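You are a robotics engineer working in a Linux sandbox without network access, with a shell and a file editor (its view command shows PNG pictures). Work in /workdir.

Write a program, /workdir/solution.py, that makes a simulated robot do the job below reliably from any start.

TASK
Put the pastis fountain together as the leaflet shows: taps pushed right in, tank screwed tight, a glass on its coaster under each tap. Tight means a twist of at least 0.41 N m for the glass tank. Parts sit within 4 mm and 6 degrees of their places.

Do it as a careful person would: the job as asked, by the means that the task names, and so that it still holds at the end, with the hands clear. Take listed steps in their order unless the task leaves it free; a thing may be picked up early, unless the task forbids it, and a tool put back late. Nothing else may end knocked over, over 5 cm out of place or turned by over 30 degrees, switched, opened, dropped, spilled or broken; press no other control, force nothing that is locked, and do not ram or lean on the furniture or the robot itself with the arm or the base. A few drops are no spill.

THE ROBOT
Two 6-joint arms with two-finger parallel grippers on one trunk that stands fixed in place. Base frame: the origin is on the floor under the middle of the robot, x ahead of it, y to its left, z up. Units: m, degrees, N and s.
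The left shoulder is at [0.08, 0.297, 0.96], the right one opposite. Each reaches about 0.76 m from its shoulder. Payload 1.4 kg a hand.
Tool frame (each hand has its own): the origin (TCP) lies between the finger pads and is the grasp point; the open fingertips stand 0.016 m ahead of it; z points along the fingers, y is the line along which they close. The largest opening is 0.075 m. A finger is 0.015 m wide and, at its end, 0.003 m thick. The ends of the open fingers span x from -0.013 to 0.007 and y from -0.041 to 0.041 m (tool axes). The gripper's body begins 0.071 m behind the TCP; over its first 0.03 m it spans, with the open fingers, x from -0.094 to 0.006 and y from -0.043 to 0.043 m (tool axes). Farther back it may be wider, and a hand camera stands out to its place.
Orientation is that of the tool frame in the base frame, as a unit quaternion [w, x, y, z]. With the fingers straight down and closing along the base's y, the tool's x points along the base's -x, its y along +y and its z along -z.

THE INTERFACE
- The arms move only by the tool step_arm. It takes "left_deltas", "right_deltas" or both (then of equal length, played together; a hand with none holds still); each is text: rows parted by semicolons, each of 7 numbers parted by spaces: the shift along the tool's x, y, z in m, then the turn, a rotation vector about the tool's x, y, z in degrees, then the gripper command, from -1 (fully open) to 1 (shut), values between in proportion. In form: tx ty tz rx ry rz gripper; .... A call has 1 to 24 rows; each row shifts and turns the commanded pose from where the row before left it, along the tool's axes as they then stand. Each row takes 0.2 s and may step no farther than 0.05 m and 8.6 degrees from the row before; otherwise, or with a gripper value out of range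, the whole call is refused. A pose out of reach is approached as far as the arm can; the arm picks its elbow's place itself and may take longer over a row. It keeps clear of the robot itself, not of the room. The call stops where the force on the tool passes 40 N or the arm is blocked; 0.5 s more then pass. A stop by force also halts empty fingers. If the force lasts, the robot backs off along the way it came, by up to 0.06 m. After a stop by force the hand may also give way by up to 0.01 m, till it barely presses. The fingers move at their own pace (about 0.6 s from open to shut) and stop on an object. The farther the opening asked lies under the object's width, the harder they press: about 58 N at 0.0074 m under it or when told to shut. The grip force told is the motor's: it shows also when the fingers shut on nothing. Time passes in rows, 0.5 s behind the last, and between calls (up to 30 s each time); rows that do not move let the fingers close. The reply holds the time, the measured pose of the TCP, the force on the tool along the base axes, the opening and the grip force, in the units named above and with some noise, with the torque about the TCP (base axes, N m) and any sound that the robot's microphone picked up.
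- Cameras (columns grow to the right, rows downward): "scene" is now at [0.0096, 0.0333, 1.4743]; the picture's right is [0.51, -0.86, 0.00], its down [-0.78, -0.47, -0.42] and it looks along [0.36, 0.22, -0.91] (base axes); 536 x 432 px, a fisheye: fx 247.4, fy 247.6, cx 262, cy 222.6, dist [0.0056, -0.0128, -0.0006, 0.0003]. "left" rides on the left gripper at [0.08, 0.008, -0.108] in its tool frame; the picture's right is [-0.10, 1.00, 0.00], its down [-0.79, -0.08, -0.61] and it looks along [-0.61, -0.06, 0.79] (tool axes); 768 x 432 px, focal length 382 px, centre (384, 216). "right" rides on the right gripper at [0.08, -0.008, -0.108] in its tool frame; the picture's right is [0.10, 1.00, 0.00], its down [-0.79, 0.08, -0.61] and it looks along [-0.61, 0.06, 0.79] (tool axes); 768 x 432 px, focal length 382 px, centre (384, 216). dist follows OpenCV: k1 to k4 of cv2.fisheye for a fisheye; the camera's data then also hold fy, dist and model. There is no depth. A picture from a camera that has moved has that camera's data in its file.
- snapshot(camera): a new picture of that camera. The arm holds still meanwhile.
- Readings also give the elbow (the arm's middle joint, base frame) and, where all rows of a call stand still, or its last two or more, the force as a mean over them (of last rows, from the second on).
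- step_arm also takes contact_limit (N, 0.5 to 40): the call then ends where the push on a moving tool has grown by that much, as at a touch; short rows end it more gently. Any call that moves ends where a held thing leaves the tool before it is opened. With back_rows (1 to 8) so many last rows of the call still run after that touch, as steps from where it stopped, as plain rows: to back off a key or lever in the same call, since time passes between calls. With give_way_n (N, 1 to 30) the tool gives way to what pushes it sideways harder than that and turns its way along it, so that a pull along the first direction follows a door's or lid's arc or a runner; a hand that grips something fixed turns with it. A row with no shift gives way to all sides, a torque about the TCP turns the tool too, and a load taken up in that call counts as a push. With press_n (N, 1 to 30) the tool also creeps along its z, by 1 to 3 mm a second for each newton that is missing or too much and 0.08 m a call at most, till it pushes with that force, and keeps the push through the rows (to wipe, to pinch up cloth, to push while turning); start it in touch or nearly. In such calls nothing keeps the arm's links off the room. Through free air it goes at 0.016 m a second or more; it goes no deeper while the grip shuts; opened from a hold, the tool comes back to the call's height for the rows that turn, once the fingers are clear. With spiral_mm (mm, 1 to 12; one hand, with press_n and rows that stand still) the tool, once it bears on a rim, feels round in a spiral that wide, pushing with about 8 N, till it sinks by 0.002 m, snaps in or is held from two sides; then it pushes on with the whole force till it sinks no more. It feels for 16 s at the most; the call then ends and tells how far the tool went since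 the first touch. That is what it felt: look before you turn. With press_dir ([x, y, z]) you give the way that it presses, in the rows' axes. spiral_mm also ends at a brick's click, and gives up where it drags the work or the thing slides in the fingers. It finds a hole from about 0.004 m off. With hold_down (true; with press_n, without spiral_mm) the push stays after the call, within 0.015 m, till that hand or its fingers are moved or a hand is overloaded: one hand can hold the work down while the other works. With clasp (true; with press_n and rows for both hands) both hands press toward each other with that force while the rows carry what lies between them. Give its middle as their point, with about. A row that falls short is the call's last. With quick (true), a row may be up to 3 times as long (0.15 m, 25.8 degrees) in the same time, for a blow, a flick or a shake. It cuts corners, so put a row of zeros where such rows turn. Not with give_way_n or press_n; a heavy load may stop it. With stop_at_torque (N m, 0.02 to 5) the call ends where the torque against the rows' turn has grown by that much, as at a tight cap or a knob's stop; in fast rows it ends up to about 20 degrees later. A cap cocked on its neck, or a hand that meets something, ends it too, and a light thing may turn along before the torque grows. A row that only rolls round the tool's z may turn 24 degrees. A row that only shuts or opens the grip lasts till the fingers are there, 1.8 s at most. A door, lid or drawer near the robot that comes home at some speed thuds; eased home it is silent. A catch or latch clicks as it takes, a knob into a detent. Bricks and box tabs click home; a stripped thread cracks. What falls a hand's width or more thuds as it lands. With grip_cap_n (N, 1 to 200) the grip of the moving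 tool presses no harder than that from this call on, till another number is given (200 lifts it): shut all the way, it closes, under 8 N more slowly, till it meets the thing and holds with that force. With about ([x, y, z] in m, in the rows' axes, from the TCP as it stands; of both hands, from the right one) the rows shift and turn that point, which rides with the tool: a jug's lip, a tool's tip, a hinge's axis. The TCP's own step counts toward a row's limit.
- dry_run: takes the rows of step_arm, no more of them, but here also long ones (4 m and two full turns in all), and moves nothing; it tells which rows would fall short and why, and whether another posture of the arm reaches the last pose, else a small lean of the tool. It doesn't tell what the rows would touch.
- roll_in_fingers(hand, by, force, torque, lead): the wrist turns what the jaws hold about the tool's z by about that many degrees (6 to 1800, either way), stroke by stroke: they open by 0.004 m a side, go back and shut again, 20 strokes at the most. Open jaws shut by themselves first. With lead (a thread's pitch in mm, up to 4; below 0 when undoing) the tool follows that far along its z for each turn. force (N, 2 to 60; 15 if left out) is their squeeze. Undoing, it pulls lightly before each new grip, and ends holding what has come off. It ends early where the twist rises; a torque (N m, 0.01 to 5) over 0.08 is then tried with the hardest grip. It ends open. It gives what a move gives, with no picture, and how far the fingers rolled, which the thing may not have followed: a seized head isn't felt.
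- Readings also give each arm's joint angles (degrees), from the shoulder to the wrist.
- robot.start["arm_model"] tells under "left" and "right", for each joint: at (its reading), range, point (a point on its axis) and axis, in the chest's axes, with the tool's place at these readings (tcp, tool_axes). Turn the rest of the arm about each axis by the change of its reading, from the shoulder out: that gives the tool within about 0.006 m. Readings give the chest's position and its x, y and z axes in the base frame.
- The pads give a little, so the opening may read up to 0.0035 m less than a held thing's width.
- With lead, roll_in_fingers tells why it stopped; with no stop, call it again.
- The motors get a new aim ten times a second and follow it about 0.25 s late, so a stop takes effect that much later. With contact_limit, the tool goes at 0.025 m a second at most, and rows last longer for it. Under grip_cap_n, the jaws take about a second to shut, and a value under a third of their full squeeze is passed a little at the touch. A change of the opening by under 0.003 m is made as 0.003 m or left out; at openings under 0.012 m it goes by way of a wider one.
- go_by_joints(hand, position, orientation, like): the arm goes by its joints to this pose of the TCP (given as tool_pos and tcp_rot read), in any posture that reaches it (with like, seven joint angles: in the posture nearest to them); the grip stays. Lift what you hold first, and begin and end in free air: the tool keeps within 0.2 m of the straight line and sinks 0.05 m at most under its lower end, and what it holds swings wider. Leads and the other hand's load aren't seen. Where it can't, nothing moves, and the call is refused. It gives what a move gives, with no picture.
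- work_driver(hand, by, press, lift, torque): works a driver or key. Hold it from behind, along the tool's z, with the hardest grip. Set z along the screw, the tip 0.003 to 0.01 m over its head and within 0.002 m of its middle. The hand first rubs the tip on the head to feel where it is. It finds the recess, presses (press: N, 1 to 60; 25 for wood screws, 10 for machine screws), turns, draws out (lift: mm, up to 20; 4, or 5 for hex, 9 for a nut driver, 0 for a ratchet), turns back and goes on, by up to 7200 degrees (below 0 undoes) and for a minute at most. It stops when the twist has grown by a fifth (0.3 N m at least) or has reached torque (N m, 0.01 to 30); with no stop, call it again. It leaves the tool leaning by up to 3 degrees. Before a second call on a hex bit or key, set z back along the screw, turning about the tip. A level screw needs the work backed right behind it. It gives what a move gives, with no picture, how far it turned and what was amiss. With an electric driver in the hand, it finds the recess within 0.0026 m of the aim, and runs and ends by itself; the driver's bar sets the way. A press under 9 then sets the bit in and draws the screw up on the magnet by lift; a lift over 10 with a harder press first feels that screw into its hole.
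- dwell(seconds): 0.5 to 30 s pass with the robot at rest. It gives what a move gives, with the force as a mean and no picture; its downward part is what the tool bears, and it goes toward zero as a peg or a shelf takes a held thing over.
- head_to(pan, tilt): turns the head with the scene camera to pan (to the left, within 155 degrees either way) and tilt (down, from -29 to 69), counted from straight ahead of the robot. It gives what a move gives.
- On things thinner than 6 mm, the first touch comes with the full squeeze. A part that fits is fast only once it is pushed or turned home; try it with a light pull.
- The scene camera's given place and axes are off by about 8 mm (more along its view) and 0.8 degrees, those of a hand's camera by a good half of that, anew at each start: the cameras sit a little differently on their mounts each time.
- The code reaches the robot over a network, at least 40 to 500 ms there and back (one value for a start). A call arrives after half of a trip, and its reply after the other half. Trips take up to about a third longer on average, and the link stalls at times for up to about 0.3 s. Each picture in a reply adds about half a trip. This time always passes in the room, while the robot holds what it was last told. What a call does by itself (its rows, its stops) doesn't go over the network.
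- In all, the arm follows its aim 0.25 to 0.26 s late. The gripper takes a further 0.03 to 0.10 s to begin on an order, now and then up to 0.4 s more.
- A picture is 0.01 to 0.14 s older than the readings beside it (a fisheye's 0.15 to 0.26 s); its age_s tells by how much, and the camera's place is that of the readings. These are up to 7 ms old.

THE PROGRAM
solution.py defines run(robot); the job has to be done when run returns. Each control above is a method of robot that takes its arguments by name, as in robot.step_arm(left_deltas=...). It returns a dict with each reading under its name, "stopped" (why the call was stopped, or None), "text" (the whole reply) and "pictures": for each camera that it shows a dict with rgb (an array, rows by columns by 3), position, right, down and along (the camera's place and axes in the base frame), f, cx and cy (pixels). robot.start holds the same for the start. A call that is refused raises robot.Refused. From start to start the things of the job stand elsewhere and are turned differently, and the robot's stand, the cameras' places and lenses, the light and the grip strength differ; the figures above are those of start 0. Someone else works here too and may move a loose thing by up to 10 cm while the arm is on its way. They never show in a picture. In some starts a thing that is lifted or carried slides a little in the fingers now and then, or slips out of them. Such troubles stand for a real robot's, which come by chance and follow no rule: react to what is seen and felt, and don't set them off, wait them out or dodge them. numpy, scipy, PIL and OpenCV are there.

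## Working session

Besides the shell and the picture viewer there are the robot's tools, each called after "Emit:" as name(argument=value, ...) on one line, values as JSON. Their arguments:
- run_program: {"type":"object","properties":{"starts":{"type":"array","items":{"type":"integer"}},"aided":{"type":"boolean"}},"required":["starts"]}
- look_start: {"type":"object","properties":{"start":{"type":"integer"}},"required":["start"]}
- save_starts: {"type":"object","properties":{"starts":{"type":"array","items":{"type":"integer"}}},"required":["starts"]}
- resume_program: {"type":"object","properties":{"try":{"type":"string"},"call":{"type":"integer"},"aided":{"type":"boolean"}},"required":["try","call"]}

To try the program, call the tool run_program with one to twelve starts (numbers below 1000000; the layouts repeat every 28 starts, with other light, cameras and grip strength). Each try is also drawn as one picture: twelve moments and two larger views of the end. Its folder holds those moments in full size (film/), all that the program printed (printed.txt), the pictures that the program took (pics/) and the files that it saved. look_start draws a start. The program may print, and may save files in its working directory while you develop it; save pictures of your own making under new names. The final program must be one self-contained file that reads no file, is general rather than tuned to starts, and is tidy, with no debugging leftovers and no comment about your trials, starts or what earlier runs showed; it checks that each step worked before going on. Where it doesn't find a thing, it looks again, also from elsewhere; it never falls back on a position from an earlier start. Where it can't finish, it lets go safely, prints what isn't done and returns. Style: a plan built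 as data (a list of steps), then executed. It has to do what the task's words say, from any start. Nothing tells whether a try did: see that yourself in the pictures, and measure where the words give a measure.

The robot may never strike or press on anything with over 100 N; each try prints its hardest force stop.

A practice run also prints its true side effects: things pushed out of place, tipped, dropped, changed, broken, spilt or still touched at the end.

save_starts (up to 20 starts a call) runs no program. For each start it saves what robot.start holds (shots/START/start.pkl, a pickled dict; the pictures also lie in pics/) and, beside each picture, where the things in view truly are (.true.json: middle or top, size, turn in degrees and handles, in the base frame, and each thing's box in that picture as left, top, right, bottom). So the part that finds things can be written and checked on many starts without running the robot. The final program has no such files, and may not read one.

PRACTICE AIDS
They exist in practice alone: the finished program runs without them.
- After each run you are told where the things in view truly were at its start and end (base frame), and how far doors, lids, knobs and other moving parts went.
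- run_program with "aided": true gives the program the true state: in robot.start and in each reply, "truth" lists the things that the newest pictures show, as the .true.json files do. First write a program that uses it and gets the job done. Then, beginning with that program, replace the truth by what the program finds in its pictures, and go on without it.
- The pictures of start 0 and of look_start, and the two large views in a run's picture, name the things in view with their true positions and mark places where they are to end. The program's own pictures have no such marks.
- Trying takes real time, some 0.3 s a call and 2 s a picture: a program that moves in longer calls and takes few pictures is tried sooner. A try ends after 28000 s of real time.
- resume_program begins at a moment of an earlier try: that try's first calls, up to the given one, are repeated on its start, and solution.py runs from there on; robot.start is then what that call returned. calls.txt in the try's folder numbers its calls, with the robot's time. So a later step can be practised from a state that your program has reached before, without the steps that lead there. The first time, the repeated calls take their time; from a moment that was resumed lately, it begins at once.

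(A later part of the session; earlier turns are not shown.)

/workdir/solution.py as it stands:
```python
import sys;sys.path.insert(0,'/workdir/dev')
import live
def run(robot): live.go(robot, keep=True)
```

Emit:
run_program(starts=[244,282,283,284,285,286,287,288,289,290], aided=true)

```text
start 244: the program ran to its end; ended at 769 s after 459 calls; force stops 0; side effects: none; picture: runs/042_start244/film.png
truly, at the start (base frame, m): fountain foot middle [0.592, 0.116, 0.811], turned 151.0 degrees; blue coaster middle [0.434, 0.346, 0.749], turned 153.0 degrees; blue coaster middle [0.397, 0.012, 0.747], turned -27.0 degrees; pastis glass middle [0.552, 0.307, 0.779], turned -90.0 degrees; pastis glass middle [0.552, -0.057, 0.779], turned -90.0 degrees; tap block middle [0.409, 0.223, 0.762], turned -92.0 degrees; little tap middle [0.452, -0.16, 0.771], turned -90.0 degrees; little tap middle [0.532, -0.16, 0.771], turned -90.0 degrees; rubber seal middle [0.452, 0.485, 0.754], turned -90.0 degrees; ice sieve middle [0.561, -0.288, 0.763], turned 1.0 degrees; fountain lid middle [0.419, -0.309, 0.763], turned 22.0 degrees; glass tank middle [0.566, 0.528, 0.792], turned -49.0 degrees; yellow parts board middle [0.567, 0.125, 0.749], turned -90.0 degrees
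truly, at the end (base frame, m): fountain foot middle [0.513, 0.127, 0.811], turned -141.0 degrees; blue coaster middle [0.458, 0.081, 0.767], turned 160.0 degrees; blue coaster middle [0.567, 0.172, 0.767], turned 14.0 degrees; pastis glass middle [0.569, 0.172, 0.801], turned -81.0 degrees; pastis glass middle [0.459, 0.083, 0.801], turned -81.0 degrees; tap block middle [0.513, 0.127, 0.884], turned -142.0 degrees; little tap middle [0.547, 0.153, 0.88], turned 38.0 degrees; little tap middle [0.453, 0.317, 0.752], turned 10.0 degrees; rubber seal middle [0.452, 0.485, 0.754], turned -90.0 degrees; ice sieve middle [0.561, -0.288, 0.763], turned 1.0 degrees; fountain lid middle [0.419, -0.309, 0.763], turned 22.0 degrees; glass tank middle [0.566, 0.528, 0.792], turned -49.0 degrees
Stopped because the tap is not where it was.
Not done: second tap, seal, tank, sieve, lid
done: ['first tap'] ['first glass: the glass is not where it was', 'second tap: the tap is not in its seat', 'second tap: the block is not where it was', 'second tap: the block cannot be found', 'second tap: the block is not where it was', 'second tap: the tap is not where it was', 'second tap: the tap is not where it was'] calls 459 real 1899 cpu 240 mem 415

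start 282: the program ran to its end; ended at 1095 s after 596 calls; force stops 0; side effects: none; picture: runs/042_start282/film.png
truly, at the start (base frame, m): fountain foot middle [0.502, 0.175, 0.811], turned -90.0 degrees; blue coaster middle [0.36, 0.265, 0.749], turned 144.0 degrees; blue coaster middle [0.392, 0.032, 0.749], turned 107.0 degrees; pastis glass middle [0.548, 0.376, 0.779], turned -115.0 degrees; pastis glass middle [0.479, -0.025, 0.779], turned 2.0 degrees; little tap middle [0.402, -0.11, 0.771], turned -90.0 degrees; little tap middle [0.482, -0.11, 0.771], turned -90.0 degrees; rubber seal middle [0.402, 0.535, 0.754], turned -90.0 degrees; ice sieve middle [0.503, -0.283, 0.758], turned 168.0 degrees; fountain lid middle [0.38, -0.236, 0.763], turned 86.0 degrees; glass tank middle [0.544, 0.48, 0.792], turned 91.0 degrees; yellow parts board middle [0.517, 0.175, 0.749], turned -90.0 degrees
truly, at the end (base frame, m): fountain foot middle [0.465, 0.151, 0.811], turned -169.0 degrees; blue coaster middle [0.394, 0.137, 0.767], turned 88.0 degrees; pastis glass middle [0.396, 0.137, 0.801], turned 42.0 degrees; tap block middle [0.465, 0.151, 0.884], turned 8.0 degrees; little tap middle [0.422, 0.144, 0.88], turned -171.0 degrees; ice sieve middle [0.466, 0.15, 0.987], turned -138.0 degrees; fountain lid middle [0.467, 0.15, 1.023], turned 125.0 degrees; glass tank middle [0.465, 0.151, 0.946], turned -104.0 degrees
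The fountain is assembled.
done: ['lid'] ['tank: the tank is not where it was'] calls 596 real 2910 cpu 195 mem 457

start 283: the program ran to its end; ended at 807 s after 548 calls; force stops 0; side effects: none; picture: runs/042_start283/film.png
truly, at the start (base frame, m): fountain foot middle [0.461, 0.017, 0.811], turned -1.0 degrees; blue coaster middle [0.349, 0.241, 0.748], turned -106.0 degrees; blue coaster middle [0.347, -0.138, 0.747], turned 93.0 degrees; pastis glass middle [0.502, 0.207, 0.779], turned -90.0 degrees; pastis glass middle [0.544, -0.107, 0.779], turned -176.0 degrees; tap block middle [0.401, 0.451, 0.762], turned 99.0 degrees; little tap middle [0.402, -0.26, 0.771], turned -90.0 degrees; little tap middle [0.482, -0.26, 0.771], turned -90.0 degrees; rubber seal middle [0.402, 0.385, 0.754], turned -90.0 degrees; ice sieve middle [0.334, -0.24, 0.758], turned 97.0 degrees; fountain lid middle [0.551, -0.279, 0.763], turned 122.0 degrees; glass tank middle [0.526, 0.386, 0.792], turned -80.0 degrees; yellow parts board middle [0.517, 0.025, 0.749], turned -90.0 degrees
truly, at the end (base frame, m): fountain foot middle [0.409, 0.034, 0.811], turned -90.0 degrees; blue coaster middle [0.408, 0.106, 0.767], turned -32.0 degrees; blue coaster middle [0.409, -0.037, 0.767], turned -176.0 degrees; pastis glass middle [0.408, 0.105, 0.801], turned -135.0 degrees; pastis glass middle [0.409, -0.038, 0.801], turned -146.0 degrees; tap block middle [0.409, 0.034, 0.884], turned 87.0 degrees; little tap middle [0.407, -0.01, 0.88], turned -91.0 degrees; little tap middle [0.411, 0.077, 0.88], turned 86.0 degrees; ice sieve middle [0.409, 0.033, 0.987], turned 142.0 degrees; fountain lid middle [0.408, 0.032, 1.023], turned 165.0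 degrees; glass tank middle [0.409, 0.034, 0.946], turned 72.0 degrees
The fountain is assembled.
done: ['lid'] [] calls 548 real 2200 cpu 137 mem 467

start 284: the program ran to its end; ended at 848 s after 548 calls; force stops 0; side effects: none; picture: runs/042_start284/film.png
truly, at the start (base frame, m): fountain foot middle [0.502, 0.121, 0.811], turned -1.0 degrees; blue coaster middle [0.355, 0.297, 0.749], turned -34.0 degrees; blue coaster middle [0.354, -0.006, 0.749], turned -134.0 degrees; pastis glass middle [0.512, 0.292, 0.779], turned -18.0 degrees; pastis glass middle [0.502, -0.007, 0.779], turned -90.0 degrees; tap block middle [0.465, 0.606, 0.762], turned -38.0 degrees; little tap middle [0.402, -0.11, 0.771], turned -90.0 degrees; little tap middle [0.482, -0.11, 0.771], turned -90.0 degrees; rubber seal middle [0.402, 0.535, 0.754], turned -90.0 degrees; fountain lid middle [0.336, -0.264, 0.758], turned -6.0 degrees; glass tank middle [0.507, 0.485, 0.792], turned -90.0 degrees
truly, at the end (base frame, m): fountain foot middle [0.502, 0.121, 0.811], turned -1.0 degrees; blue coaster middle [0.43, 0.122, 0.767], turned -35.0 degrees; blue coaster middle [0.575, 0.12, 0.767], turned -120.0 degrees; pastis glass middle [0.43, 0.122, 0.801], turned -76.0 degrees; tap block middle [0.502, 0.121, 0.884], turned 176.0 degrees; little tap middle [0.458, 0.125, 0.88], turned 175.0 degrees; ice sieve middle [0.501, 0.121, 0.987], turned 53.0 degrees; fountain lid middle [0.5, 0.121, 1.023], turned 58.0 degrees; glass tank middle [0.502, 0.121, 0.946], turned 75.0 degrees
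The fountain is assembled.
done: ['lid'] ['sieve: the right hand cannot reach along its way'] calls 548 real 2270 cpu 129 mem 406

start 285: the program ran to its end; ended at 799 s after 576 calls; force stops 0; side effects: none; picture: runs/042_start285/film.png
truly, at the start (base frame, m): fountain foot middle [0.499, 0.036, 0.811], turned 155.0 degrees; blue coaster middle [0.293, 0.128, 0.746], turned -160.0 degrees; blue coaster middle [0.315, -0.071, 0.749], turned 134.0 degrees; pastis glass middle [0.452, 0.207, 0.779], turned -90.0 degrees; pastis glass middle [0.468, -0.144, 0.779], turned -18.0 degrees; tap block middle [0.346, 0.244, 0.762], turned -84.0 degrees; little tap middle [0.352, -0.26, 0.771], turned -90.0 degrees; little tap middle [0.432, -0.26, 0.771], turned -90.0 degrees; rubber seal middle [0.352, 0.385, 0.754], turned -90.0 degrees; ice sieve middle [0.431, -0.394, 0.763], turned 141.0 degrees; fountain lid middle [0.494, -0.288, 0.763], turned -90.0 degrees; glass tank middle [0.457, 0.335, 0.792], turned -90.0 degrees; yellow parts board middle [0.467, 0.025, 0.749], turned -90.0 degrees
truly, at the end (base frame, m): fountain foot middle [0.435, 0.042, 0.811], turned -170.0 degrees; blue coaster middle [0.363, 0.03, 0.767], turned 88.0 degrees; pastis glass middle [0.508, 0.053, 0.801], turned -96.0 degrees; pastis glass middle [0.364, 0.03, 0.801], turned -9.0 degrees; tap block middle [0.435, 0.042, 0.884], turned -173.0 degrees; little tap middle [0.479, 0.048, 0.88], turned 8.0 degrees; little tap middle [0.391, 0.037, 0.88], turned -173.0 degrees; rubber seal middle [0.436, 0.042, 0.893], turned -115.0 degrees; ice sieve middle [0.434, 0.042, 0.987], turned -167.0 degrees; fountain lid middle [0.434, 0.042, 1.023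], turned -52.0 degrees; glass tank middle [0.435, 0.042, 0.946], turned 71.0 degrees
The fountain is assembled.
done: ['lid'] [] calls 576 real 2220 cpu 148 mem 507

start 286: the program ran to its end; ended at 761 s after 551 calls; force stops 0; side effects: none; picture: runs/042_start286/film.png
truly, at the start (base frame, m): fountain foot middle [0.48, 0.113, 0.811], turned -2.0 degrees; blue coaster middle [0.343, 0.372, 0.746], turned -50.0 degrees; blue coaster middle [0.402, -0.05, 0.749], turned -90.0 degrees; pastis glass middle [0.52, 0.301, 0.779], turned 13.0 degrees; pastis glass middle [0.545, -0.066, 0.779], turned 71.0 degrees; tap block middle [0.44, 0.555, 0.762], turned 56.0 degrees; little tap middle [0.402, -0.16, 0.771], turned -90.0 degrees; little tap middle [0.482, -0.16, 0.771], turned -90.0 degrees; rubber seal middle [0.402, 0.485, 0.754], turned -90.0 degrees; ice sieve middle [0.522, -0.252, 0.763], turned -62.0 degrees; fountain lid middle [0.407, -0.297, 0.763], turned 135.0 degrees; glass tank middle [0.491, 0.456, 0.792], turned -93.0 degrees
truly, at the end (base frame, m): fountain foot middle [0.48, 0.113, 0.811], turned -2.0 degrees; blue coaster middle [0.409, 0.116, 0.767], turned 159.0 degrees; blue coaster middle [0.552, 0.111, 0.767], turned -78.0 degrees; pastis glass middle [0.41, 0.115, 0.801], turned 84.0 degrees; tap block middle [0.48, 0.113, 0.884], turned -4.0 degrees; little tap middle [0.436, 0.117, 0.88], turned 175.0 degrees; ice sieve middle [0.48, 0.114, 0.987], turned -52.0 degrees; fountain lid middle [0.479, 0.114, 1.023], turned 173.0 degrees; glass tank middle [0.48, 0.113, 0.946], turned 72.0 degrees
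The fountain is assembled.
done: ['lid'] ['sieve: the right hand cannot reach along its way'] calls 551 real 2097 cpu 140 mem 365

start 287: the program ran to its end; ended at 753 s after 522 calls; force stops 0; side effects: none; picture: runs/042_start287/film.png
truly, at the start (base frame, m): fountain foot middle [0.499, 0.202, 0.811], turned 110.0 degrees; blue coaster middle [0.311, 0.34, 0.749], turned 12.0 degrees; blue coaster middle [0.31, 0.016, 0.749], turned -160.0 degrees; pastis glass middle [0.482, 0.389, 0.779], turned -178.0 degrees; pastis glass middle [0.49, -0.028, 0.779], turned -4.0 degrees; tap block middle [0.328, 0.249, 0.762], turned -2.0 degrees; little tap middle [0.352, -0.11, 0.771], turned -90.0 degrees; little tap middle [0.432, -0.11, 0.771], turned -90.0 degrees; rubber seal middle [0.352, 0.535, 0.754], turned -90.0 degrees; ice sieve middle [0.436, -0.258, 0.763], turned -19.0 degrees; fountain lid middle [0.334, -0.277, 0.759], turned -146.0 degrees; glass tank middle [0.481, 0.501, 0.792], turned 153.0 degrees; yellow parts board middle [0.467, 0.175, 0.749], turned -90.0 degrees
truly, at the end (base frame, m): fountain foot middle [0.431, 0.105, 0.811], turned 30.0 degrees; blue coaster middle [0.492, 0.141, 0.767], turned -17.0 degrees; blue coaster middle [0.369, 0.07, 0.767], turned -175.0 degrees; pastis glass middle [0.494, 0.14, 0.801], turned 168.0 degrees; pastis glass middle [0.371, 0.072, 0.801], turned 12.0 degrees; tap block middle [0.431, 0.105, 0.884], turned 28.0 degrees; little tap middle [0.392, 0.084, 0.88], turned -152.0 degrees; little tap middle [0.47, 0.125, 0.88], turned 27.0 degrees; rubber seal middle [0.432, 0.105, 0.893], turned -138.0 degrees; ice sieve middle [0.432, 0.105, 0.987], turned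 26.0 degrees; fountain lid middle [0.432, 0.106, 1.023], turned -40.0 degrees; glass tank middle [0.431, 0.105, 0.946], turned -54.0 degrees
The fountain is assembled.
done: ['lid'] [] calls 522 real 2076 cpu 141 mem 424

start 288: the program ran to its end; ended at 963 s after 574 calls; force stops 0; side effects: none; picture: runs/042_start288/film.png
truly, at the start (base frame, m): fountain foot middle [0.539, 0.086, 0.811], turned -89.0 degrees; blue coaster middle [0.426, 0.25, 0.749], turned 27.0 degrees; blue coaster middle [0.434, 0.027, 0.749], turned -12.0 degrees; pastis glass middle [0.578, 0.294, 0.779], turned 41.0 degrees; pastis glass middle [0.595, -0.093, 0.779], turned -15.0 degrees; tap block middle [0.479, 0.368, 0.762], turned -111.0 degrees; little tap middle [0.447, -0.201, 0.771], turned -89.0 degrees; little tap middle [0.527, -0.199, 0.771], turned -89.0 degrees; rubber seal middle [0.43, 0.444, 0.754], turned -89.0 degrees; ice sieve middle [0.544, -0.368, 0.759], turned 108.0 degrees; fountain lid middle [0.449, -0.301, 0.763], turned -89.0 degrees; glass tank middle [0.571, 0.478, 0.792], turned -59.0 degrees
truly, at the end (base frame, m): fountain foot middle [0.446, -0.006, 0.811], turned -90.0 degrees; blue coaster middle [0.446, 0.067, 0.767], turned -33.0 degrees; blue coaster middle [0.446, -0.078, 0.767], turned 3.0 degrees; pastis glass middle [0.446, 0.065, 0.801], turned -20.0 degrees; pastis glass middle [0.448, -0.076, 0.801], turned 30.0 degrees; tap block middle [0.446, -0.006, 0.884], turned -92.0 degrees; little tap middle [0.445, -0.05, 0.88], turned -92.0 degrees; little tap middle [0.448, 0.038, 0.88], turned 88.0 degrees; ice sieve middle [0.447, -0.006, 0.987], turned 175.0 degrees; fountain lid middle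 [0.447, -0.006, 1.023], turned -48.0 degrees; glass tank middle [0.446, -0.006, 0.946], turned 93.0 degrees
The fountain is assembled.
done: ['lid'] [] calls 574 real 2515 cpu 126 mem 547

start 289: the program ran to its end; ended at 923 s after 570 calls; force stops 0; side effects: none; picture: runs/042_start289/film.png
truly, at the start (base frame, m): fountain foot middle [0.57, 0.055, 0.811], turned -81.0 degrees; blue coaster middle [0.435, 0.159, 0.749], turned -26.0 degrees; blue coaster middle [0.394, -0.009, 0.746], turned -39.0 degrees; pastis glass middle [0.567, 0.237, 0.779], turned -96.0 degrees; pastis glass middle [0.552, -0.136, 0.779], turned -179.0 degrees; tap block middle [0.428, 0.29, 0.762], turned 38.0 degrees; little tap middle [0.452, -0.21, 0.771], turned -90.0 degrees; little tap middle [0.532, -0.21, 0.771], turned -90.0 degrees; rubber seal middle [0.452, 0.435, 0.754], turned -90.0 degrees; ice sieve middle [0.579, -0.381, 0.758], turned -154.0 degrees; fountain lid middle [0.409, -0.106, 0.763], turned 104.0 degrees; glass tank middle [0.589, 0.405, 0.792], turned 92.0 degrees
truly, at the end (base frame, m): fountain foot middle [0.515, 0.097, 0.811], turned -150.0 degrees; blue coaster middle [0.578, 0.132, 0.767], turned 5.0 degrees; blue coaster middle [0.453, 0.06, 0.767], turned -34.0 degrees; pastis glass middle [0.58, 0.133, 0.801], turned -85.0 degrees; pastis glass middle [0.454, 0.061, 0.801], turned -149.0 degrees; tap block middle [0.515, 0.097, 0.884], turned 28.0 degrees; little tap middle [0.476, 0.076, 0.88], turned -153.0 degrees; ice sieve middle [0.516, 0.097, 0.987], turned -79.0 degrees; fountain lid middle [0.517, 0.098, 1.023], turned 130.0 degrees; glass tank middle [0.515, 0.097, 0.946], turned -101.0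 degrees
The fountain is assembled.
done: ['lid'] [] calls 570 real 2371 cpu 128 mem 383

start 290: the program ran to its end; ended at 926 s after 557 calls; force stops 0; side effects: none; picture: runs/042_start290/film.png
truly, at the start (base frame, m): fountain foot middle [0.528, 0.138, 0.811], turned 102.0 degrees; blue coaster middle [0.399, 0.395, 0.749], turned -98.0 degrees; blue coaster middle [0.383, -0.054, 0.749], turned 96.0 degrees; pastis glass middle [0.502, 0.307, 0.779], turned -90.0 degrees; pastis glass middle [0.502, -0.057, 0.779], turned -90.0 degrees; tap block middle [0.361, 0.222, 0.762], turned 24.0 degrees; little tap middle [0.402, -0.16, 0.771], turned -90.0 degrees; little tap middle [0.482, -0.16, 0.771], turned -90.0 degrees; rubber seal middle [0.402, 0.485, 0.754], turned -90.0 degrees; ice sieve middle [0.448, -0.296, 0.763], turned -23.0 degrees; fountain lid middle [0.34, -0.252, 0.759], turned 94.0 degrees; glass tank middle [0.53, 0.448, 0.792], turned 160.0 degrees; yellow parts board middle [0.517, 0.125, 0.749], turned -90.0 degrees
truly, at the end (base frame, m): fountain foot middle [0.465, 0.099, 0.811], turned 40.0 degrees; blue coaster middle [0.519, 0.145, 0.767], turned -97.0 degrees; blue coaster middle [0.411, 0.054, 0.767], turned 108.0 degrees; pastis glass middle [0.521, 0.145, 0.801], turned -80.0 degrees; pastis glass middle [0.411, 0.055, 0.801], turned -80.0 degrees; tap block middle [0.465, 0.099, 0.884], turned 37.0 degrees; little tap middle [0.43, 0.073, 0.88], turned -144.0 degrees; ice sieve middle [0.466, 0.1, 0.987], turned 9.0 degrees; fountain lid middle [0.467, 0.101, 1.023], turned 165.0 degrees; glass tank middle [0.465, 0.099, 0.946], turned -39.0 degrees
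The fountain is assembled.
done: ['lid'] ['first coaster: the coaster is not where it was'] calls 557 real 2416 cpu 132 mem 375
```

```bash
cd /workdir && cp bak/solution_041.py solution.py; grep -n "STEP\|TROUBLE\|!!\|??" runs/042_start244/log.txt; echo; awk '/STEP second tap/{f=1} f' runs/042_start244/log.txt | cut -c1-170 | head -190
```

```text
3:63 STEP foot clock 98 real 301
13:82 STEP first coaster clock 154 real 534
50:114 STEP second coaster clock 193 real 632
52:117   ?? truth pastis glass [0.5, 0.387, 0.779] -92.0 0
85:143 STEP first glass clock 227 real 715
89:146 TROUBLE Missing('the glass is not where it was') fit>fetch>take>grasp>refit
90:146 STEP first glass clock 0 real 722
137:185 STEP second glass clock 287 real 842
175:218 STEP tap block clock 329 real 914
213:249 STEP first tap clock 368 real 989
273:304 STEP second tap clock 432 real 1111
280:319   ?? truth little tap [0.528, -0.161, 0.798] -93.0 3
307:334   !! stopped in row 3 (right hand): the arm was blocked; the commanded pose is now the measured one None
319:341 TROUBLE Trouble('the tap is not in its seat') plug>verify>check
320:341 STEP second tap clock 0 real 1198
335:354 TROUBLE Missing('the block is not where it was') plug>run>tries>look>sight>refit
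336:354 STEP second tap clock 504 real 1225
565:390 TROUBLE in find Trouble('the block cannot be found')
566:390 TROUBLE Trouble('the block cannot be found') recover>regain>find
567:390 STEP second tap clock 0 real 1563
575:400 TROUBLE Missing('the block is not where it was') plug>run>tries>look>sight>refit
576:400 STEP second tap clock 648 real 1618
633:426   ?? truth little tap [0.428, 0.311, 0.752] -58.0 75
636:426 TROUBLE Missing('the tap is not where it was') plug>fetch>free_hands>set_aside>set_down>refit
637:426 STEP second tap clock 0 real 1749
668:458   ?? truth little tap [0.453, 0.317, 0.752] 10.0 75
671:458 TROUBLE Missing('the tap is not where it was') plug>fetch>tip_over>transfer>set_down>refit

304 STEP second tap clock 432 real 1111
304   take tap right grip 3 lean 36 [0.532 -0.155 0.766] tilt 0
308    refit tap 0.16 n304 [-7.0 2.0 -3.3] [0.2 0.3 0.4] sd [0.2 1.4 0.8 0.7 0.4 0.4]
308    refit tap 0.47 n320 [-7.3 6.7 2.9] [-0.9 -0.3 0.4] sd [0.1 0.7 0.4 0.8 0.3 0.3]
310    refit tap 0.49 n298 [0.3 1.3 -0.1] [-0.1 -0.4 0.5] sd [0.1 0.7 0.4 0.6 0.3 0.3]
316    settle 5 [1.1 -0.8 1.3] [-0.1 0.2 0.0]
317    shut w 25.1 58N
319   ?? truth little tap [0.528, -0.161, 0.798] -93.0 3
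319    held tap 0.42 n234 [-2.2 -1.3 -0.4] [-1.1 -0.6 -2.1] sd [0.3 0.1 0.5 0.4 0.7 0.2]
319    held tap 0.54 n247 [-3.3 -0.8 -0.7] [-0.6 -3.2 -2.8] sd [0.3 0.1 0.5 0.4 0.7 0.2]
321    held tap 0.52 n238 [-0.3 -0.2 0.7] [0.6 2.1 0.6] sd [0.3 0.1 0.5 0.4 0.6 0.2]
321    refit block 0.29 n154 [0.7 0.9 3.8] [0.2 -0.1 -3.6] sd [2.2 0.2 0.5 0.5 0.5 0.5]
321    refit block 0.65 n130 [0.1 7.9 3.6] [-0.2 -0.9 -0.3] sd [2.6 0.2 0.5 0.7 0.6 0.5]
322    stray [-0.8 1.0 1.4]
323    held tap 0.53 n246 [-0.3 -0.3 0.2] [-0.2 -0.3 -0.4] sd [0.3 0.1 0.5 0.4 0.7 0.2]
323    refit block 0.47 n116 [0.5 -0.2 -1.8] [-0.1 -0.2 0.5] sd [1.4 0.3 0.4 0.6 0.5 0.8]
323    offset out 27.8 aside 3.5 turn 1.3 true [-21.4 -14.8 2.6] tilt 2/0
324    stray [-1.7 1.9 0.4]
325    held tap 0.56 n237 [0.0 0.0 0.0] [0.1 -0.0 0.1] sd [0.3 0.1 0.5 0.4 0.7 0.2]
325    refit block 0.49 n105 [2.7 -1.0 0.8] [0.2 -0.1 0.0] sd [1.3 0.3 0.3 0.6 0.6 1.0]
325    offset out 25.3 aside 5.1 turn 0.4 true [-20.4 -10.8 -1.4] tilt 2/0
326    stray [0.2 -0.2 -0.3]
327    held tap 0.53 n247 [-0.2 -0.1 0.1] [-0.2 -0.0 -0.2] sd [0.3 0.1 0.5 0.4 0.7 0.2]
327    refit block 0.47 n130 [0.8 -0.1 -0.6] [-0.1 -0.5 -1.4] sd [1.3 0.2 0.3 0.5 0.5 0.7]
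327    offset out 21.5 aside 0.8 turn 1.2 true [-13.4 -11.8 -0.4] tilt 1/0
328    stray [-0.9 1.1 0.7]
329    held tap 0.51 n246 [-0.0 -0.0 0.0] [-0.2 0.3 0.1] sd [0.3 0.1 0.5 0.4 0.7 0.2]
329    refit block 0.53 n137 [-2.0 1.8 1.2] [-0.1 -0.4 0.7] sd [1.1 0.2 0.3 0.5 0.5 0.6]
329    offset out 14.5 aside 1.1 turn 0.4 true [-8.4 -7.8 -1.4] tilt 2/0
330    stray [1.6 -1.9 -0.9]
331    held tap 0.52 n246 [-0.2 -0.2 0.1] [-0.1 0.0 -0.0] sd [0.3 0.1 0.5 0.4 0.7 0.2]
331    refit block 0.56 n139 [1.3 -1.0 -0.7] [-0.2 -0.4 0.2] sd [1.0 0.2 0.3 0.5 0.5 0.6]
331    offset out 11.7 aside 0.8 turn 0.3 true [-5.4 -5.8 -1.4] tilt 2/0
331   approach 5 [0.1 -0.0 -0.1]
334   !! stopped in row 3 (right hand): the arm was blocked; the commanded pose is now the measured one None
336    held tap 0.50 n240 [0.1 0.1 -0.1] [1.3 -0.4 0.3] sd [0.3 0.1 0.5 0.4 0.7 0.2]
336    refit block 0.59 n153 [0.3 0.6 0.5] [-0.1 -0.3 0.0] sd [0.9 0.1 0.3 0.3 0.5 0.3]
336    offset out 4.7 aside 0.7 turn 0.5 true [-1.4 -0.8 -1.4] tilt 2/0
341   check left
341    offset out 4.7 aside 0.7 turn 0.5 true [-1.4 -0.8 -1.4] tilt 2/0
341    offset out 4.7 aside 0.7 turn 0.5 true [-1.4 -0.8 -1.4] tilt 2/0
341    offset out 4.7 aside 0.7 turn 0.5 true [-1.4 -0.8 -1.4] tilt 2/0
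341    refit block 0.41 n207 [2.9 3.7 -2.0] [-0.2 -0.8 -0.8] sd [1.1 0.3 0.1 0.4 0.5 1.7]
341    refit tap 0.23 n204 [-6.5 -5.1 -0.7] [1.9 -0.6 -1.3] sd [0.2 0.4 0.2 1.3 0.5 1.0]
341    refit tap 0.36 n210 [-8.8 -8.0 -1.1] [1.4 -2.2 2.0] sd [0.2 0.9 0.2 1.3 0.4 0.8]
341    offset out 14.0 aside 0.6 turn 3.5 true [-1.4 -0.8 -1.4] tilt 2/0
341 TROUBLE Trouble('the tap is not in its seat') plug>verify>check
341 STEP second tap clock 0 real 1198
341    offset out 14.0 aside 0.6 turn 3.5 true [-1.4 -0.8 -1.4] tilt 2/0
341    offset out 14.0 aside 0.6 turn 3.5 true [-1.4 -0.8 -1.4] tilt 2/0
341    offset out 14.0 aside 0.6 turn 3.5 true [-1.4 -0.8 -1.4] tilt 2/0
341    offset out 14.0 aside 0.6 turn 3.5 true [-1.4 -0.8 -1.4] tilt 2/0
341   take tap left grip 0 lean 28 [0.477 0.106 0.877] tilt 2
344    refit tap 0.43 n262 [3.4 -4.9 -0.3] [1.4 -0.9 -1.9] sd [0.5 0.6 0.7 0.4 0.4 0.5]
346    refit tap 0.44 n285 [-0.0 -0.6 -0.7] [1.0 -0.8 -0.3] sd [0.4 0.5 0.6 0.4 0.4 0.4]
348    settle 1 [0.4 1.6 0.2] [0.1 0.1 0.3]
349    shut w 5.3 58N
351    held tap 0.39 n261 [-0.4 0.0 1.1] [0.5 0.1 -1.2] sd [0.4 0.1 0.6 0.3 0.6 0.3]
353    held tap 0.49 n260 [0.2 0.0 -0.1] [0.1 0.7 0.9] sd [0.3 0.1 0.4 0.3 0.5 0.3]
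353    refit block 0.18 n324 [4.8 -2.2 2.6] [-0.1 -1.2 -0.7] sd [0.7 0.1 0.4 0.4 0.4 0.6]
353    offset out 38.3 aside 0.1 turn 1.0 true [-23.9 -9.4 -0.4] tilt 1/0
354    offset out 36.7 aside 3.7 turn 0.8 true [-24.9 -8.4 -2.4] tilt 1/0
354 TROUBLE Missing('the block is not where it was') plug>run>tries>look>sight>refit
354 STEP second tap clock 504 real 1225
354   find block [0.521 0.143 0.880]
362    find block 0.38 n488 [-2.8 -1.5 -0.9] [-0.2 0.8 -1.5] sd [0.8 1.0 0.5 0.6 0.5 0.4]
362    find block 0.08 n303 [-0.6 -0.4 -2.2] [-0.7 -3.3 1.5] sd [0.9 2.5 2.0 1.8 1.0 0.8]
362    find block 0.19 n203 [-0.3 -3.7 -1.3] [-0.3 -0.7 -0.4] sd [1.0 1.4 1.6 1.0 1.0 1.2]
362    find block 0.19 n289 [-1.2 -0.2 -3.7] [0.4 0.1 -10.4] sd [1.2 1.1 1.4 0.7 0.7 0.6]
362    find block 0.19 n338 [2.2 1.8 -1.4] [1.2 0.0 8.6] sd [1.3 1.2 1.6 0.8 0.9 0.5]
362    find block 0.18 n260 [2.8 0.5 -2.8] [0.3 0.7 -4.9] sd [1.0 1.4 1.6 1.0 0.9 0.9]
362    find block 0.18 n253 [3.0 1.5 0.6] [0.9 -0.1 1.4] sd [1.2 1.1 1.4 0.8 0.8 0.8]
362    find block 0.23 n127 [-2.0 0.5 -3.1] [-1.9 3.3 -3.0] sd [1.0 1.6 1.8 3.1 2.6 1.6]
362    find block 0.24 n196 [0.4 1.6 -0.5] [-0.4 -3.0 6.1] sd [1.8 1.9 1.5 1.3 1.5 0.9]
362    find block 0.19 n193 [4.1 1.3 0.4] [-1.0 3.2 -3.4] sd [1.1 1.6 1.6 2.1 1.9 0.9]
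362    find block 0.24 n246 [2.5 1.4 -0.9] [-4.8 4.6 1.2] sd [1.2 1.1 1.5 1.0 1.3 0.5]
362    find block 0.18 n209 [-0.3 -0.2 -0.8] [-1.8 -0.8 0.7] sd [1.3 1.6 1.5 1.5 1.8 1.9]
362    find block 0.17 n178 [-2.0 -3.4 -0.5] [1.3 -1.7 1.8] sd [1.0 1.5 1.6 1.7 1.9 1.5]
362    find block 0.15 n231 [1.5 1.5 -0.4] [3.4 -4.3 -8.1] sd [0.9 0.9 1.3 2.0 1.4 2.2]
362    find block 0.46 n45 [-0.7 -1.6 -0.6] [1.8 -0.6 -3.5] sd [2.2 1.5 2.2 2.9 3.7 1.9]
362    find block 0.47 n76 [-0.5 -1.7 -4.3] [-3.4 -1.2 -2.8] sd [1.4 1.3 1.7 2.4 3.0 1.4]
362    find block 0.36 n94 [-1.9 -0.7 0.2] [2.0 0.0 -7.5] sd [1.7 1.5 1.9 3.0 4.0 1.7]
362    find block 0.20 n163 [-0.5 -1.2 1.0] [-6.6 -6.5 5.4] sd [2.2 1.8 2.0 3.2 3.6 1.7]
362    find block 0.37 n101 [-5.7 -2.3 -4.2] [0.2 7.8 0.2] sd [1.1 1.8 1.7 2.7 2.1 1.4]
362    find block 0.24 n209 [-2.3 -4.0 5.0] [4.4 2.9 -4.9] sd [1.0 1.5 1.6 1.5 1.4 0.8]
362    find block 0.26 n120 [-2.8 -5.3 4.2] [3.1 -1.6 -0.4] sd [1.0 1.1 1.5 1.4 1.8 1.2]
362    find block 0.32 n121 [-0.1 -0.9 -0.4] [3.8 -0.6 2.4] sd [0.9 1.1 1.3 1.6 1.7 1.6]
362    find block 0.32 n172 [-2.1 -0.5 -1.1] [5.7 3.2 3.5] sd [1.3 1.3 1.5 1.4 1.3 0.7]
362    find block 0.32 n146 [1.0 1.6 -0.2] [-1.9 -7.8 0.4] sd [1.6 1.4 1.7 2.3 3.1 0.9]
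362    find block 0.19 n242 [-1.6 -0.9 -3.4] [-0.7 0.1 8.9] sd [1.7 1.5 1.9 2.4 2.6 0.8]
362    find block 0.17 n240 [-1.1 -1.9 -3.5] [-7.2 -6.1 -4.6] sd [1.9 1.5 1.9 2.6 3.2 0.9]
362    find block 0.15 n200 [-0.5 -0.6 -0.4] [-6.4 -6.4 -4.5] sd [2.7 2.3 2.4 3.4 3.9 2.2]
362    find block 0.13 n186 [-0.8 2.7 -0.6] [-6.1 -5.5 -9.0] sd [2.5 2.3 2.6 3.5 3.8 2.2]
362    find block 0.28 n132 [-1.9 -0.5 -1.3] [0.5 5.0 -2.4] sd [1.1 1.7 1.7 2.3 1.6 1.3]
362    find block 0.19 n198 [4.5 1.9 1.6] [-1.6 1.6 -2.8] sd [1.1 1.6 1.7 1.3 1.4 0.8]
362    find block 0.27 n182 [-2.7 -0.9 -1.3] [-3.4 4.6 -3.0] sd [1.4 1.7 1.6 1.1 1.3 1.5]
362    find block 0.29 n175 [2.0 1.6 1.7] [6.1 -3.5 -10.3] sd [1.2 1.6 1.5 1.1 1.2 1.3]
362    find block 0.27 n180 [0.9 -0.7 0.3] [-3.3 3.0 -1.7] sd [1.5 1.8 1.6 1.2 1.2 1.6]
362    find block 0.29 n131 [1.7 0.7 -0.7] [-0.3 0.9 8.1] sd [1.7 1.9 1.6 1.6 1.5 2.2]
362    find block 0.34 n128 [0.2 -0.1 -1.9] [-3.5 4.6 -2.4] sd [2.0 1.8 1.6 1.8 1.6 2.6]
362    find block 0.36 n144 [-1.4 0.6 -0.8] [3.5 4.9 8.2] sd [2.1 2.0 1.8 1.5 1.5 1.7]
362    find block 0.28 n132 [2.6 -1.3 -1.0] [0.7 -1.9 -7.4] sd [2.2 2.1 1.8 2.1 1.9 2.2]
362    find block 0.14 n185 [1.5 -3.4 -0.4] [-5.4 -5.2 -9.4] sd [2.6 2.1 2.2 3.6 3.9 2.2]
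362    find block 0.15 n252 [0.8 -2.0 4.2] [6.5 7.5 -4.7] sd [1.4 1.8 2.2 3.0 3.5 1.7]
362    find block 0.20 n226 [0.5 -1.3 1.3] [1.5 1.1 -4.8] sd [1.3 1.8 1.7 1.2 1.2 0.8]
362    find block 0.21 n232 [3.8 -0.8 -1.7] [5.1 -2.8 -7.4] sd [1.3 1.8 1.7 1.3 1.3 0.9]
362    find block 0.24 n214 [0.7 0.5 0.8] [1.3 4.5 -0.9] sd [1.6 1.9 1.7 1.4 1.6 1.4]
362    find block 0.24 n139 [0.2 0.9 -1.6] [-2.4 2.0 -0.7] sd [2.0 2.2 1.9 1.8 1.8 2.2]
362    find block 0.34 n147 [0.6 -0.9 -0.4] [-1.7 0.2 -1.8] sd [1.8 1.9 1.6 1.5 1.6 1.8]
362    find block 0.29 n162 [2.5 0.6 1.7] [2.1 -0.4 8.2] sd [1.8 1.9 1.7 1.5 1.5 1.7]
362    find block 0.24 n154 [-2.6 1.3 -1.1] [2.1 -2.9 -7.2] sd [2.5 2.2 1.9 1.6 1.9 2.2]
362    find block 0.12 n256 [1.6 0.6 -2.5] [1.9 -1.9 -1.5] sd [1.8 2.0 1.3 1.8 1.8 1.0]
362    find block 0.10 n172 [-0.4 -3.5 -2.5] [-1.3 -1.8 6.5] sd [1.9 2.3 1.8 1.7 2.5 1.8]
362    find block 0.14 n182 [0.3 1.4 1.6] [6.6 6.0 9.4] sd [2.1 2.3 2.2 3.0 3.5 2.2]
362    find block 0.18 n279 [1.7 1.0 3.8] [2.8 -6.5 0.2] sd [1.3 2.0 1.2 1.9 1.4 0.7]
362    find block 0.14 n206 [2.3 -0.2 -0.4] [-0.6 -0.8 4.2] sd [1.6 2.3 1.6 2.4 2.3 1.3]
366    find block 0.26 n213 [-3.7 -2.6 -3.8] [-0.1 -1.3 -2.4] sd [1.1 0.8 1.5 1.5 1.2 0.8]
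370    find block 0.37 n968 [-4.4 -3.9 -1.2] [0.1 0.4 -1.2] sd [0.6 0.6 0.4 0.4 0.4 0.3]
370    find block 0.09 n920 [-0.9 -1.0 -4.9] [-0.6 -3.1 2.3] sd [0.6 1.8 1.7 1.5 0.6 0.5]
370    find block 0.18 n597 [-7.1 -3.1 1.8] [0.4 -0.1 -6.3] sd [1.6 1.5 1.3 0.9 0.9 1.8]
370    find block 0.09 n555 [4.5 3.0 6.1] [-1.0 -0.6 -1.4] sd [2.6 1.5 1.7 0.9 1.0 1.7]
370    find block 0.19 n653 [0.9 -4.3 5.0] [-0.0 -1.0 -4.5] sd [0.3 0.9 1.0 0.6 0.4 0.4]
370    find block 0.14 n868 [-0.3 -0.9 -2.7] [2.0 -1.2 0.9] sd [0.4 0.5 0.7 0.7 0.7 1.0]
370    find block 0.18 n532 [-5.0 -2.9 -0.1] [-0.3 0.1 -6.2] sd [1.7 1.6 1.3 0.9 0.9 1.6]
370    find block 0.29 n476 [-3.7 2.4 -0.9] [-2.8 5.8 -2.6] sd [1.7 1.6 1.4 1.3 1.4 1.3]
370    find block 0.24 n426 [-4.4 -1.9 -0.3] [-4.1 2.7 -8.1] sd [1.6 1.6 1.3 1.3 1.2 1.8]
370    find block 0.20 n581 [0.5 -0.6 -2.9] [2.8 -1.4 10.0] sd [1.2 1.2 1.1 0.8 0.8 0.5]
370    find block 0.16 n394 [5.9 1.3 6.6] [-2.4 4.7 -4.3] sd [2.7 1.5 1.7 1.2 1.3 1.9]
370    find block 0.16 n793 [-0.5 -0.3 0.2] [-1.1 2.6 0.8] sd [0.3 1.3 1.1 0.9 0.7 0.4]
370    find block 0.15 n371 [0.9 6.6 0.9] [0.0 -4.5 9.5] sd [0.6 0.9 1.3 1.0 0.9 0.9]
370    find block 0.18 n401 [-0.4 -0.3 0.3] [-6.9 -4.9 8.4] sd [1.0 0.8 1.1 1.8 2.1 1.1]
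370    find block 0.09 n377 [3.3 0.6 -0.4] [-4.8 -5.7 7.5] sd [1.1 1.0 1.4 2.1 2.4 1.7]
370    find block 0.26 n386 [1.8 1.3 -2.4] [1.8 2.1 0.4] sd [0.6 0.7 1.1 1.1 1.1 0.9]
370    find block 0.30 n348 [1.7 -1.8 0.6] [3.5 -4.2 -2.0] sd [0.9 1.4 1.7 2.5 2.1 2.0]
370    find block 0.26 n460 [-1.4 -1.0 -3.4] [2.6 5.7 2.7] sd [0.6 0.5 0.9 0.9 0.9 0.4]
370    find block 0.27 n449 [-1.0 -2.4 0.6] [3.7 4.1 2.7] sd [0.7 0.5 0.9 1.1 1.2 0.4]
370    find block 0.15 n581 [-0.4 1.3 -3.8] [1.9 0.9 2.8] sd [0.9 0.7 1.0 1.5 1.7 0.5]
370    find block 0.15 n558 [-2.0 -1.1 -0.7] [1.0 3.2 2.0] sd [0.9 0.7 1.0 1.5 1.7 0.5]
370    find block 0.22 n565 [3.2 5.7 -5.4] [1.2 -4.4 1.0] sd [0.3 1.3 0.9 1.6 0.6 0.6]
370    find block 0.23 n554 [-0.8 -1.1 -1.1] [0.1 0.9 0.3] sd [0.3 0.8 0.8 0.6 0.4 0.3]
370    find block 0.27 n388 [0.1 3.0 -1.9] [1.7 -4.4 7.8] sd [1.2 1.2 1.7 2.6 2.2 2.2]
370    find block 0.23 n361 [-0.1 0.2 5.2] [3.7 -4.1 8.3] sd [1.2 1.5 1.6 3.0 2.5 2.5]
370    find block 0.27 n583 [-3.6 -5.8 7.8] [-0.1 3.0 6.6] sd [0.4 0.5 0.7 0.8 0.8 0.7]
370    find block 0.29 n604 [4.2 2.7 -3.5] [-1.5 2.8 7.2] sd [0.4 0.4 0.7 0.7 0.8 0.6]
370    find block 0.27 n665 [-2.8 -0.4 0.0] [5.1 3.7 3.1] sd [0.7 0.6 0.9 0.7 0.8 0.4]
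370    find block 0.22 n697 [5.6 2.2 -0.9] [-6.9 -2.5 8.4] sd [0.7 0.6 0.8 0.8 0.8 0.3]
370    find block 0.14 n641 [-2.5 -1.1 -3.5] [0.9 1.4 2.6] sd [1.4 1.2 1.2 1.7 2.2 0.7]
370    find block 0.15 n665 [-2.1 -1.3 3.3] [-9.6 -7.2 -4.8] sd [1.1 0.9 1.2 1.6 2.0 0.6]
370    find block 0.16 n554 [-2.9 -2.7 2.5] [-10.1 -5.4 -4.7] sd [1.7 1.4 1.4 2.5 2.8 1.4]
370    find block 0.12 n544 [-0.3 2.2 -1.6] [-8.0 -7.3 -4.6] sd [2.4 2.1 2.2 3.2 3.8 1.7]
370    find block 0.20 n657 [3.0 6.7 -4.7] [0.5 -4.5 0.9] sd [0.3 1.1 0.8 1.3 0.5 0.5]
370    find block 0.20 n662 [-1.4 5.8 3.8] [1.2 -4.6 1.1] sd [0.3 1.1 0.8 1.1 0.5 0.5]
370    find block 0.21 n523 [-6.5 -4.0 1.7] [5.7 6.5 -2.7] sd [0.5 0.8 1.0 1.2 1.2 0.5]
370    find block 0.23 n633 [-0.2 0.5 0.7] [-1.7 1.1 3.7] sd [0.5 0.7 0.9 0.7 0.7 0.4]
370    find block 0.21 n670 [-4.7 -3.6 -3.7] [5.8 6.2 -4.6] sd [0.5 0.8 0.9 1.1 0.9 0.5]
370    find block 0.21 n701 [2.5 -1.4 1.5] [5.5 4.2 -5.4] sd [0.5 0.7 0.9 1.0 0.9 0.4]
370    find block 0.24 n635 [4.1 3.1 -2.4] [4.9 1.0 3.7] sd [1.1 0.9 1.0 0.8 0.9 0.4]
370    find block 0.20 n655 [1.9 1.2 -1.0] [3.0 3.5 3.1] sd [1.1 0.9 1.0 0.8 0.8 0.4]
370    find block 0.26 n571 [-1.3 -0.5 -4.5] [4.9 2.4 3.0] sd [1.3 1.0 1.1 1.4 1.5 0.5]
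370    find block 0.23 n604 [2.7 4.0 0.2] [0.9 6.0 2.8] sd [1.3 1.0 1.1 0.9 0.9 0.5]
370    find block 0.11 n499 [-4.5 1.4 0.7] [-3.2 7.0 12.3] sd [1.9 1.5 1.0 1.7 1.5 2.4]
370    find block 0.16 n484 [4.6 -0.3 3.8] [0.2 2.2 10.0] sd [2.5 1.8 1.6 1.2 0.9 1.8]
370    find block 0.17 n568 [-0.6 4.5 1.0] [2.1 -2.3 14.3] sd [1.6 1.5 1.0 0.9 0.8 1.3]
370    find block 0.05 n527 [2.4 1.9 3.1] [5.5 -0.4 -0.6] sd [2.8 1.7 1.9 2.3 3.2 1.7]
370    find block 0.14 n604 [1.3 -2.9 5.2] [4.4 9.6 -3.9] sd [0.9 1.1 1.3 1.8 2.1 1.0]
370    find block 0.17 n493 [-0.5 -0.1 -1.5] [9.8 1.5 -5.2] sd [0.9 1.1 1.3 1.0 1.0 0.6]
370    find block 0.17 n510 [0.4 -0.2 -3.9] [6.3 6.5 -4.4] sd [0.9 1.1 1.3 1.0 0.9 0.5]
370    find block 0.22 n383 [-0.3 -0.5 2.2] [0.9 -2.9 7.0] sd [1.7 1.7 1.7 1.1 1.4 1.5]
370    find block 0.25 n447 [1.1 4.4 -3.4] [-4.2 0.7 -7.7] sd [1.5 1.4 1.4 0.8 0.8 1.0]
370    find block 0.22 n583 [1.3 -3.9 1.6] [-1.0 7.8 -2.6] sd [1.3 1.3 1.3 0.9 0.9 0.6]
370    find block 0.19 n557 [-3.7 -1.8 -2.0] [2.4 10.0 12.2] sd [1.2 1.2 1.2 0.9 1.0 0.6]
370    find block 0.25 n413 [-4.3 -0.2 -1.2] [-5.5 9.4 6.4] sd [1.6 1.7 1.3 1.6 1.6 2.6]
370    find block 0.23 n404 [-1.3 -2.3 -1.2] [-11.9 14.3 4.6] sd [1.6 1.7 1.3 1.6 1.5 2.9]
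370    find block 0.14 n466 [-1.4 2.9 -0.8] [5.9 3.2 8.3] sd [1.6 1.7 1.8 1.4 1.7 1.4]
370    find block 0.21 n306 [-5.5 -3.6 -0.5] [9.3 4.9 4.6] sd [1.6 1.7 1.9 3.0 3.4 1.5]
370    find block 0.16 n334 [1.2 3.2 -1.2] [0.5 4.6 8.5] sd [1.8 1.9 1.7 1.7 1.9 2.6]
370    find block 0.14 n450 [-1.6 -1.6 -0.5] [3.0 -5.0 7.5] sd [1.5 1.6 1.6 1.3 1.4 1.6]
370    find block 0.20 n550 [-7.0 0.6 -4.1] [5.7 -2.4 -0.4] sd [1.5 1.6 1.3 0.9 0.9 0.7]
370    find block 0.20 n555 [-2.0 -0.2 3.6] [-5.2 6.8 -1.2] sd [1.4 1.5 0.9 0.9 0.8 0.6]
386    find block 0.27 n1033 [-0.6 -2.4 2.9] [-0.3 -0.4 -2.2] sd [0.6 0.5 0.4 0.5 0.5 0.3]
386    find block 0.09 n1144 [0.1 -0.7 -5.8] [-0.8 -8.3 2.2] sd [0.7 1.7 1.9 1.4 0.4 0.5]
386    find block 0.29 n665 [2.2 -4.4 0.5] [-1.6 -0.1 -3.4] sd [1.4 0.4 0.9 1.2 0.7 1.8]
386    find block 0.27 n641 [6.1 3.5 -1.8] [-2.7 2.0 -6.2] sd [1.7 1.1 1.1 2.7 0.5 4.2]
386    find block 0.27 n598 [-0.3 7.1 0.1] [-0.6 2.3 -0.7] sd [1.6 0.8 1.1 2.5 0.7 3.8]
386    find block 0.20 n736 [6.3 -0.9 -6.3] [5.9 8.8 -4.1] sd [1.8 0.5 1.2 1.5 0.7 1.9]
386    find block 0.28 n626 [-0.6 1.5 1.3] [6.3 2.8 7.9] sd [1.7 1.1 1.1 1.5 0.7 2.3]
386    find block 0.19 n711 [2.3 4.0 -4.8] [8.8 4.3 -7.6] sd [0.3 1.9 1.6 1.0 0.6 0.4]
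386    find block 0.16 n748 [0.4 1.0 -2.0] [-1.8 1.7 -0.7] sd [0.3 1.8 1.4 2.2 0.6 0.4]
386    find block 0.16 n537 [2.3 0.2 -0.8] [9.5 -0.0 -1.8] sd [2.2 1.5 1.4 1.4 1.0 2.0]
386    find block 0.19 n747 [4.0 1.2 -4.7] [-8.0 -4.1 -1.8] sd [0.3 1.9 1.4 1.0 0.6 0.4]
```

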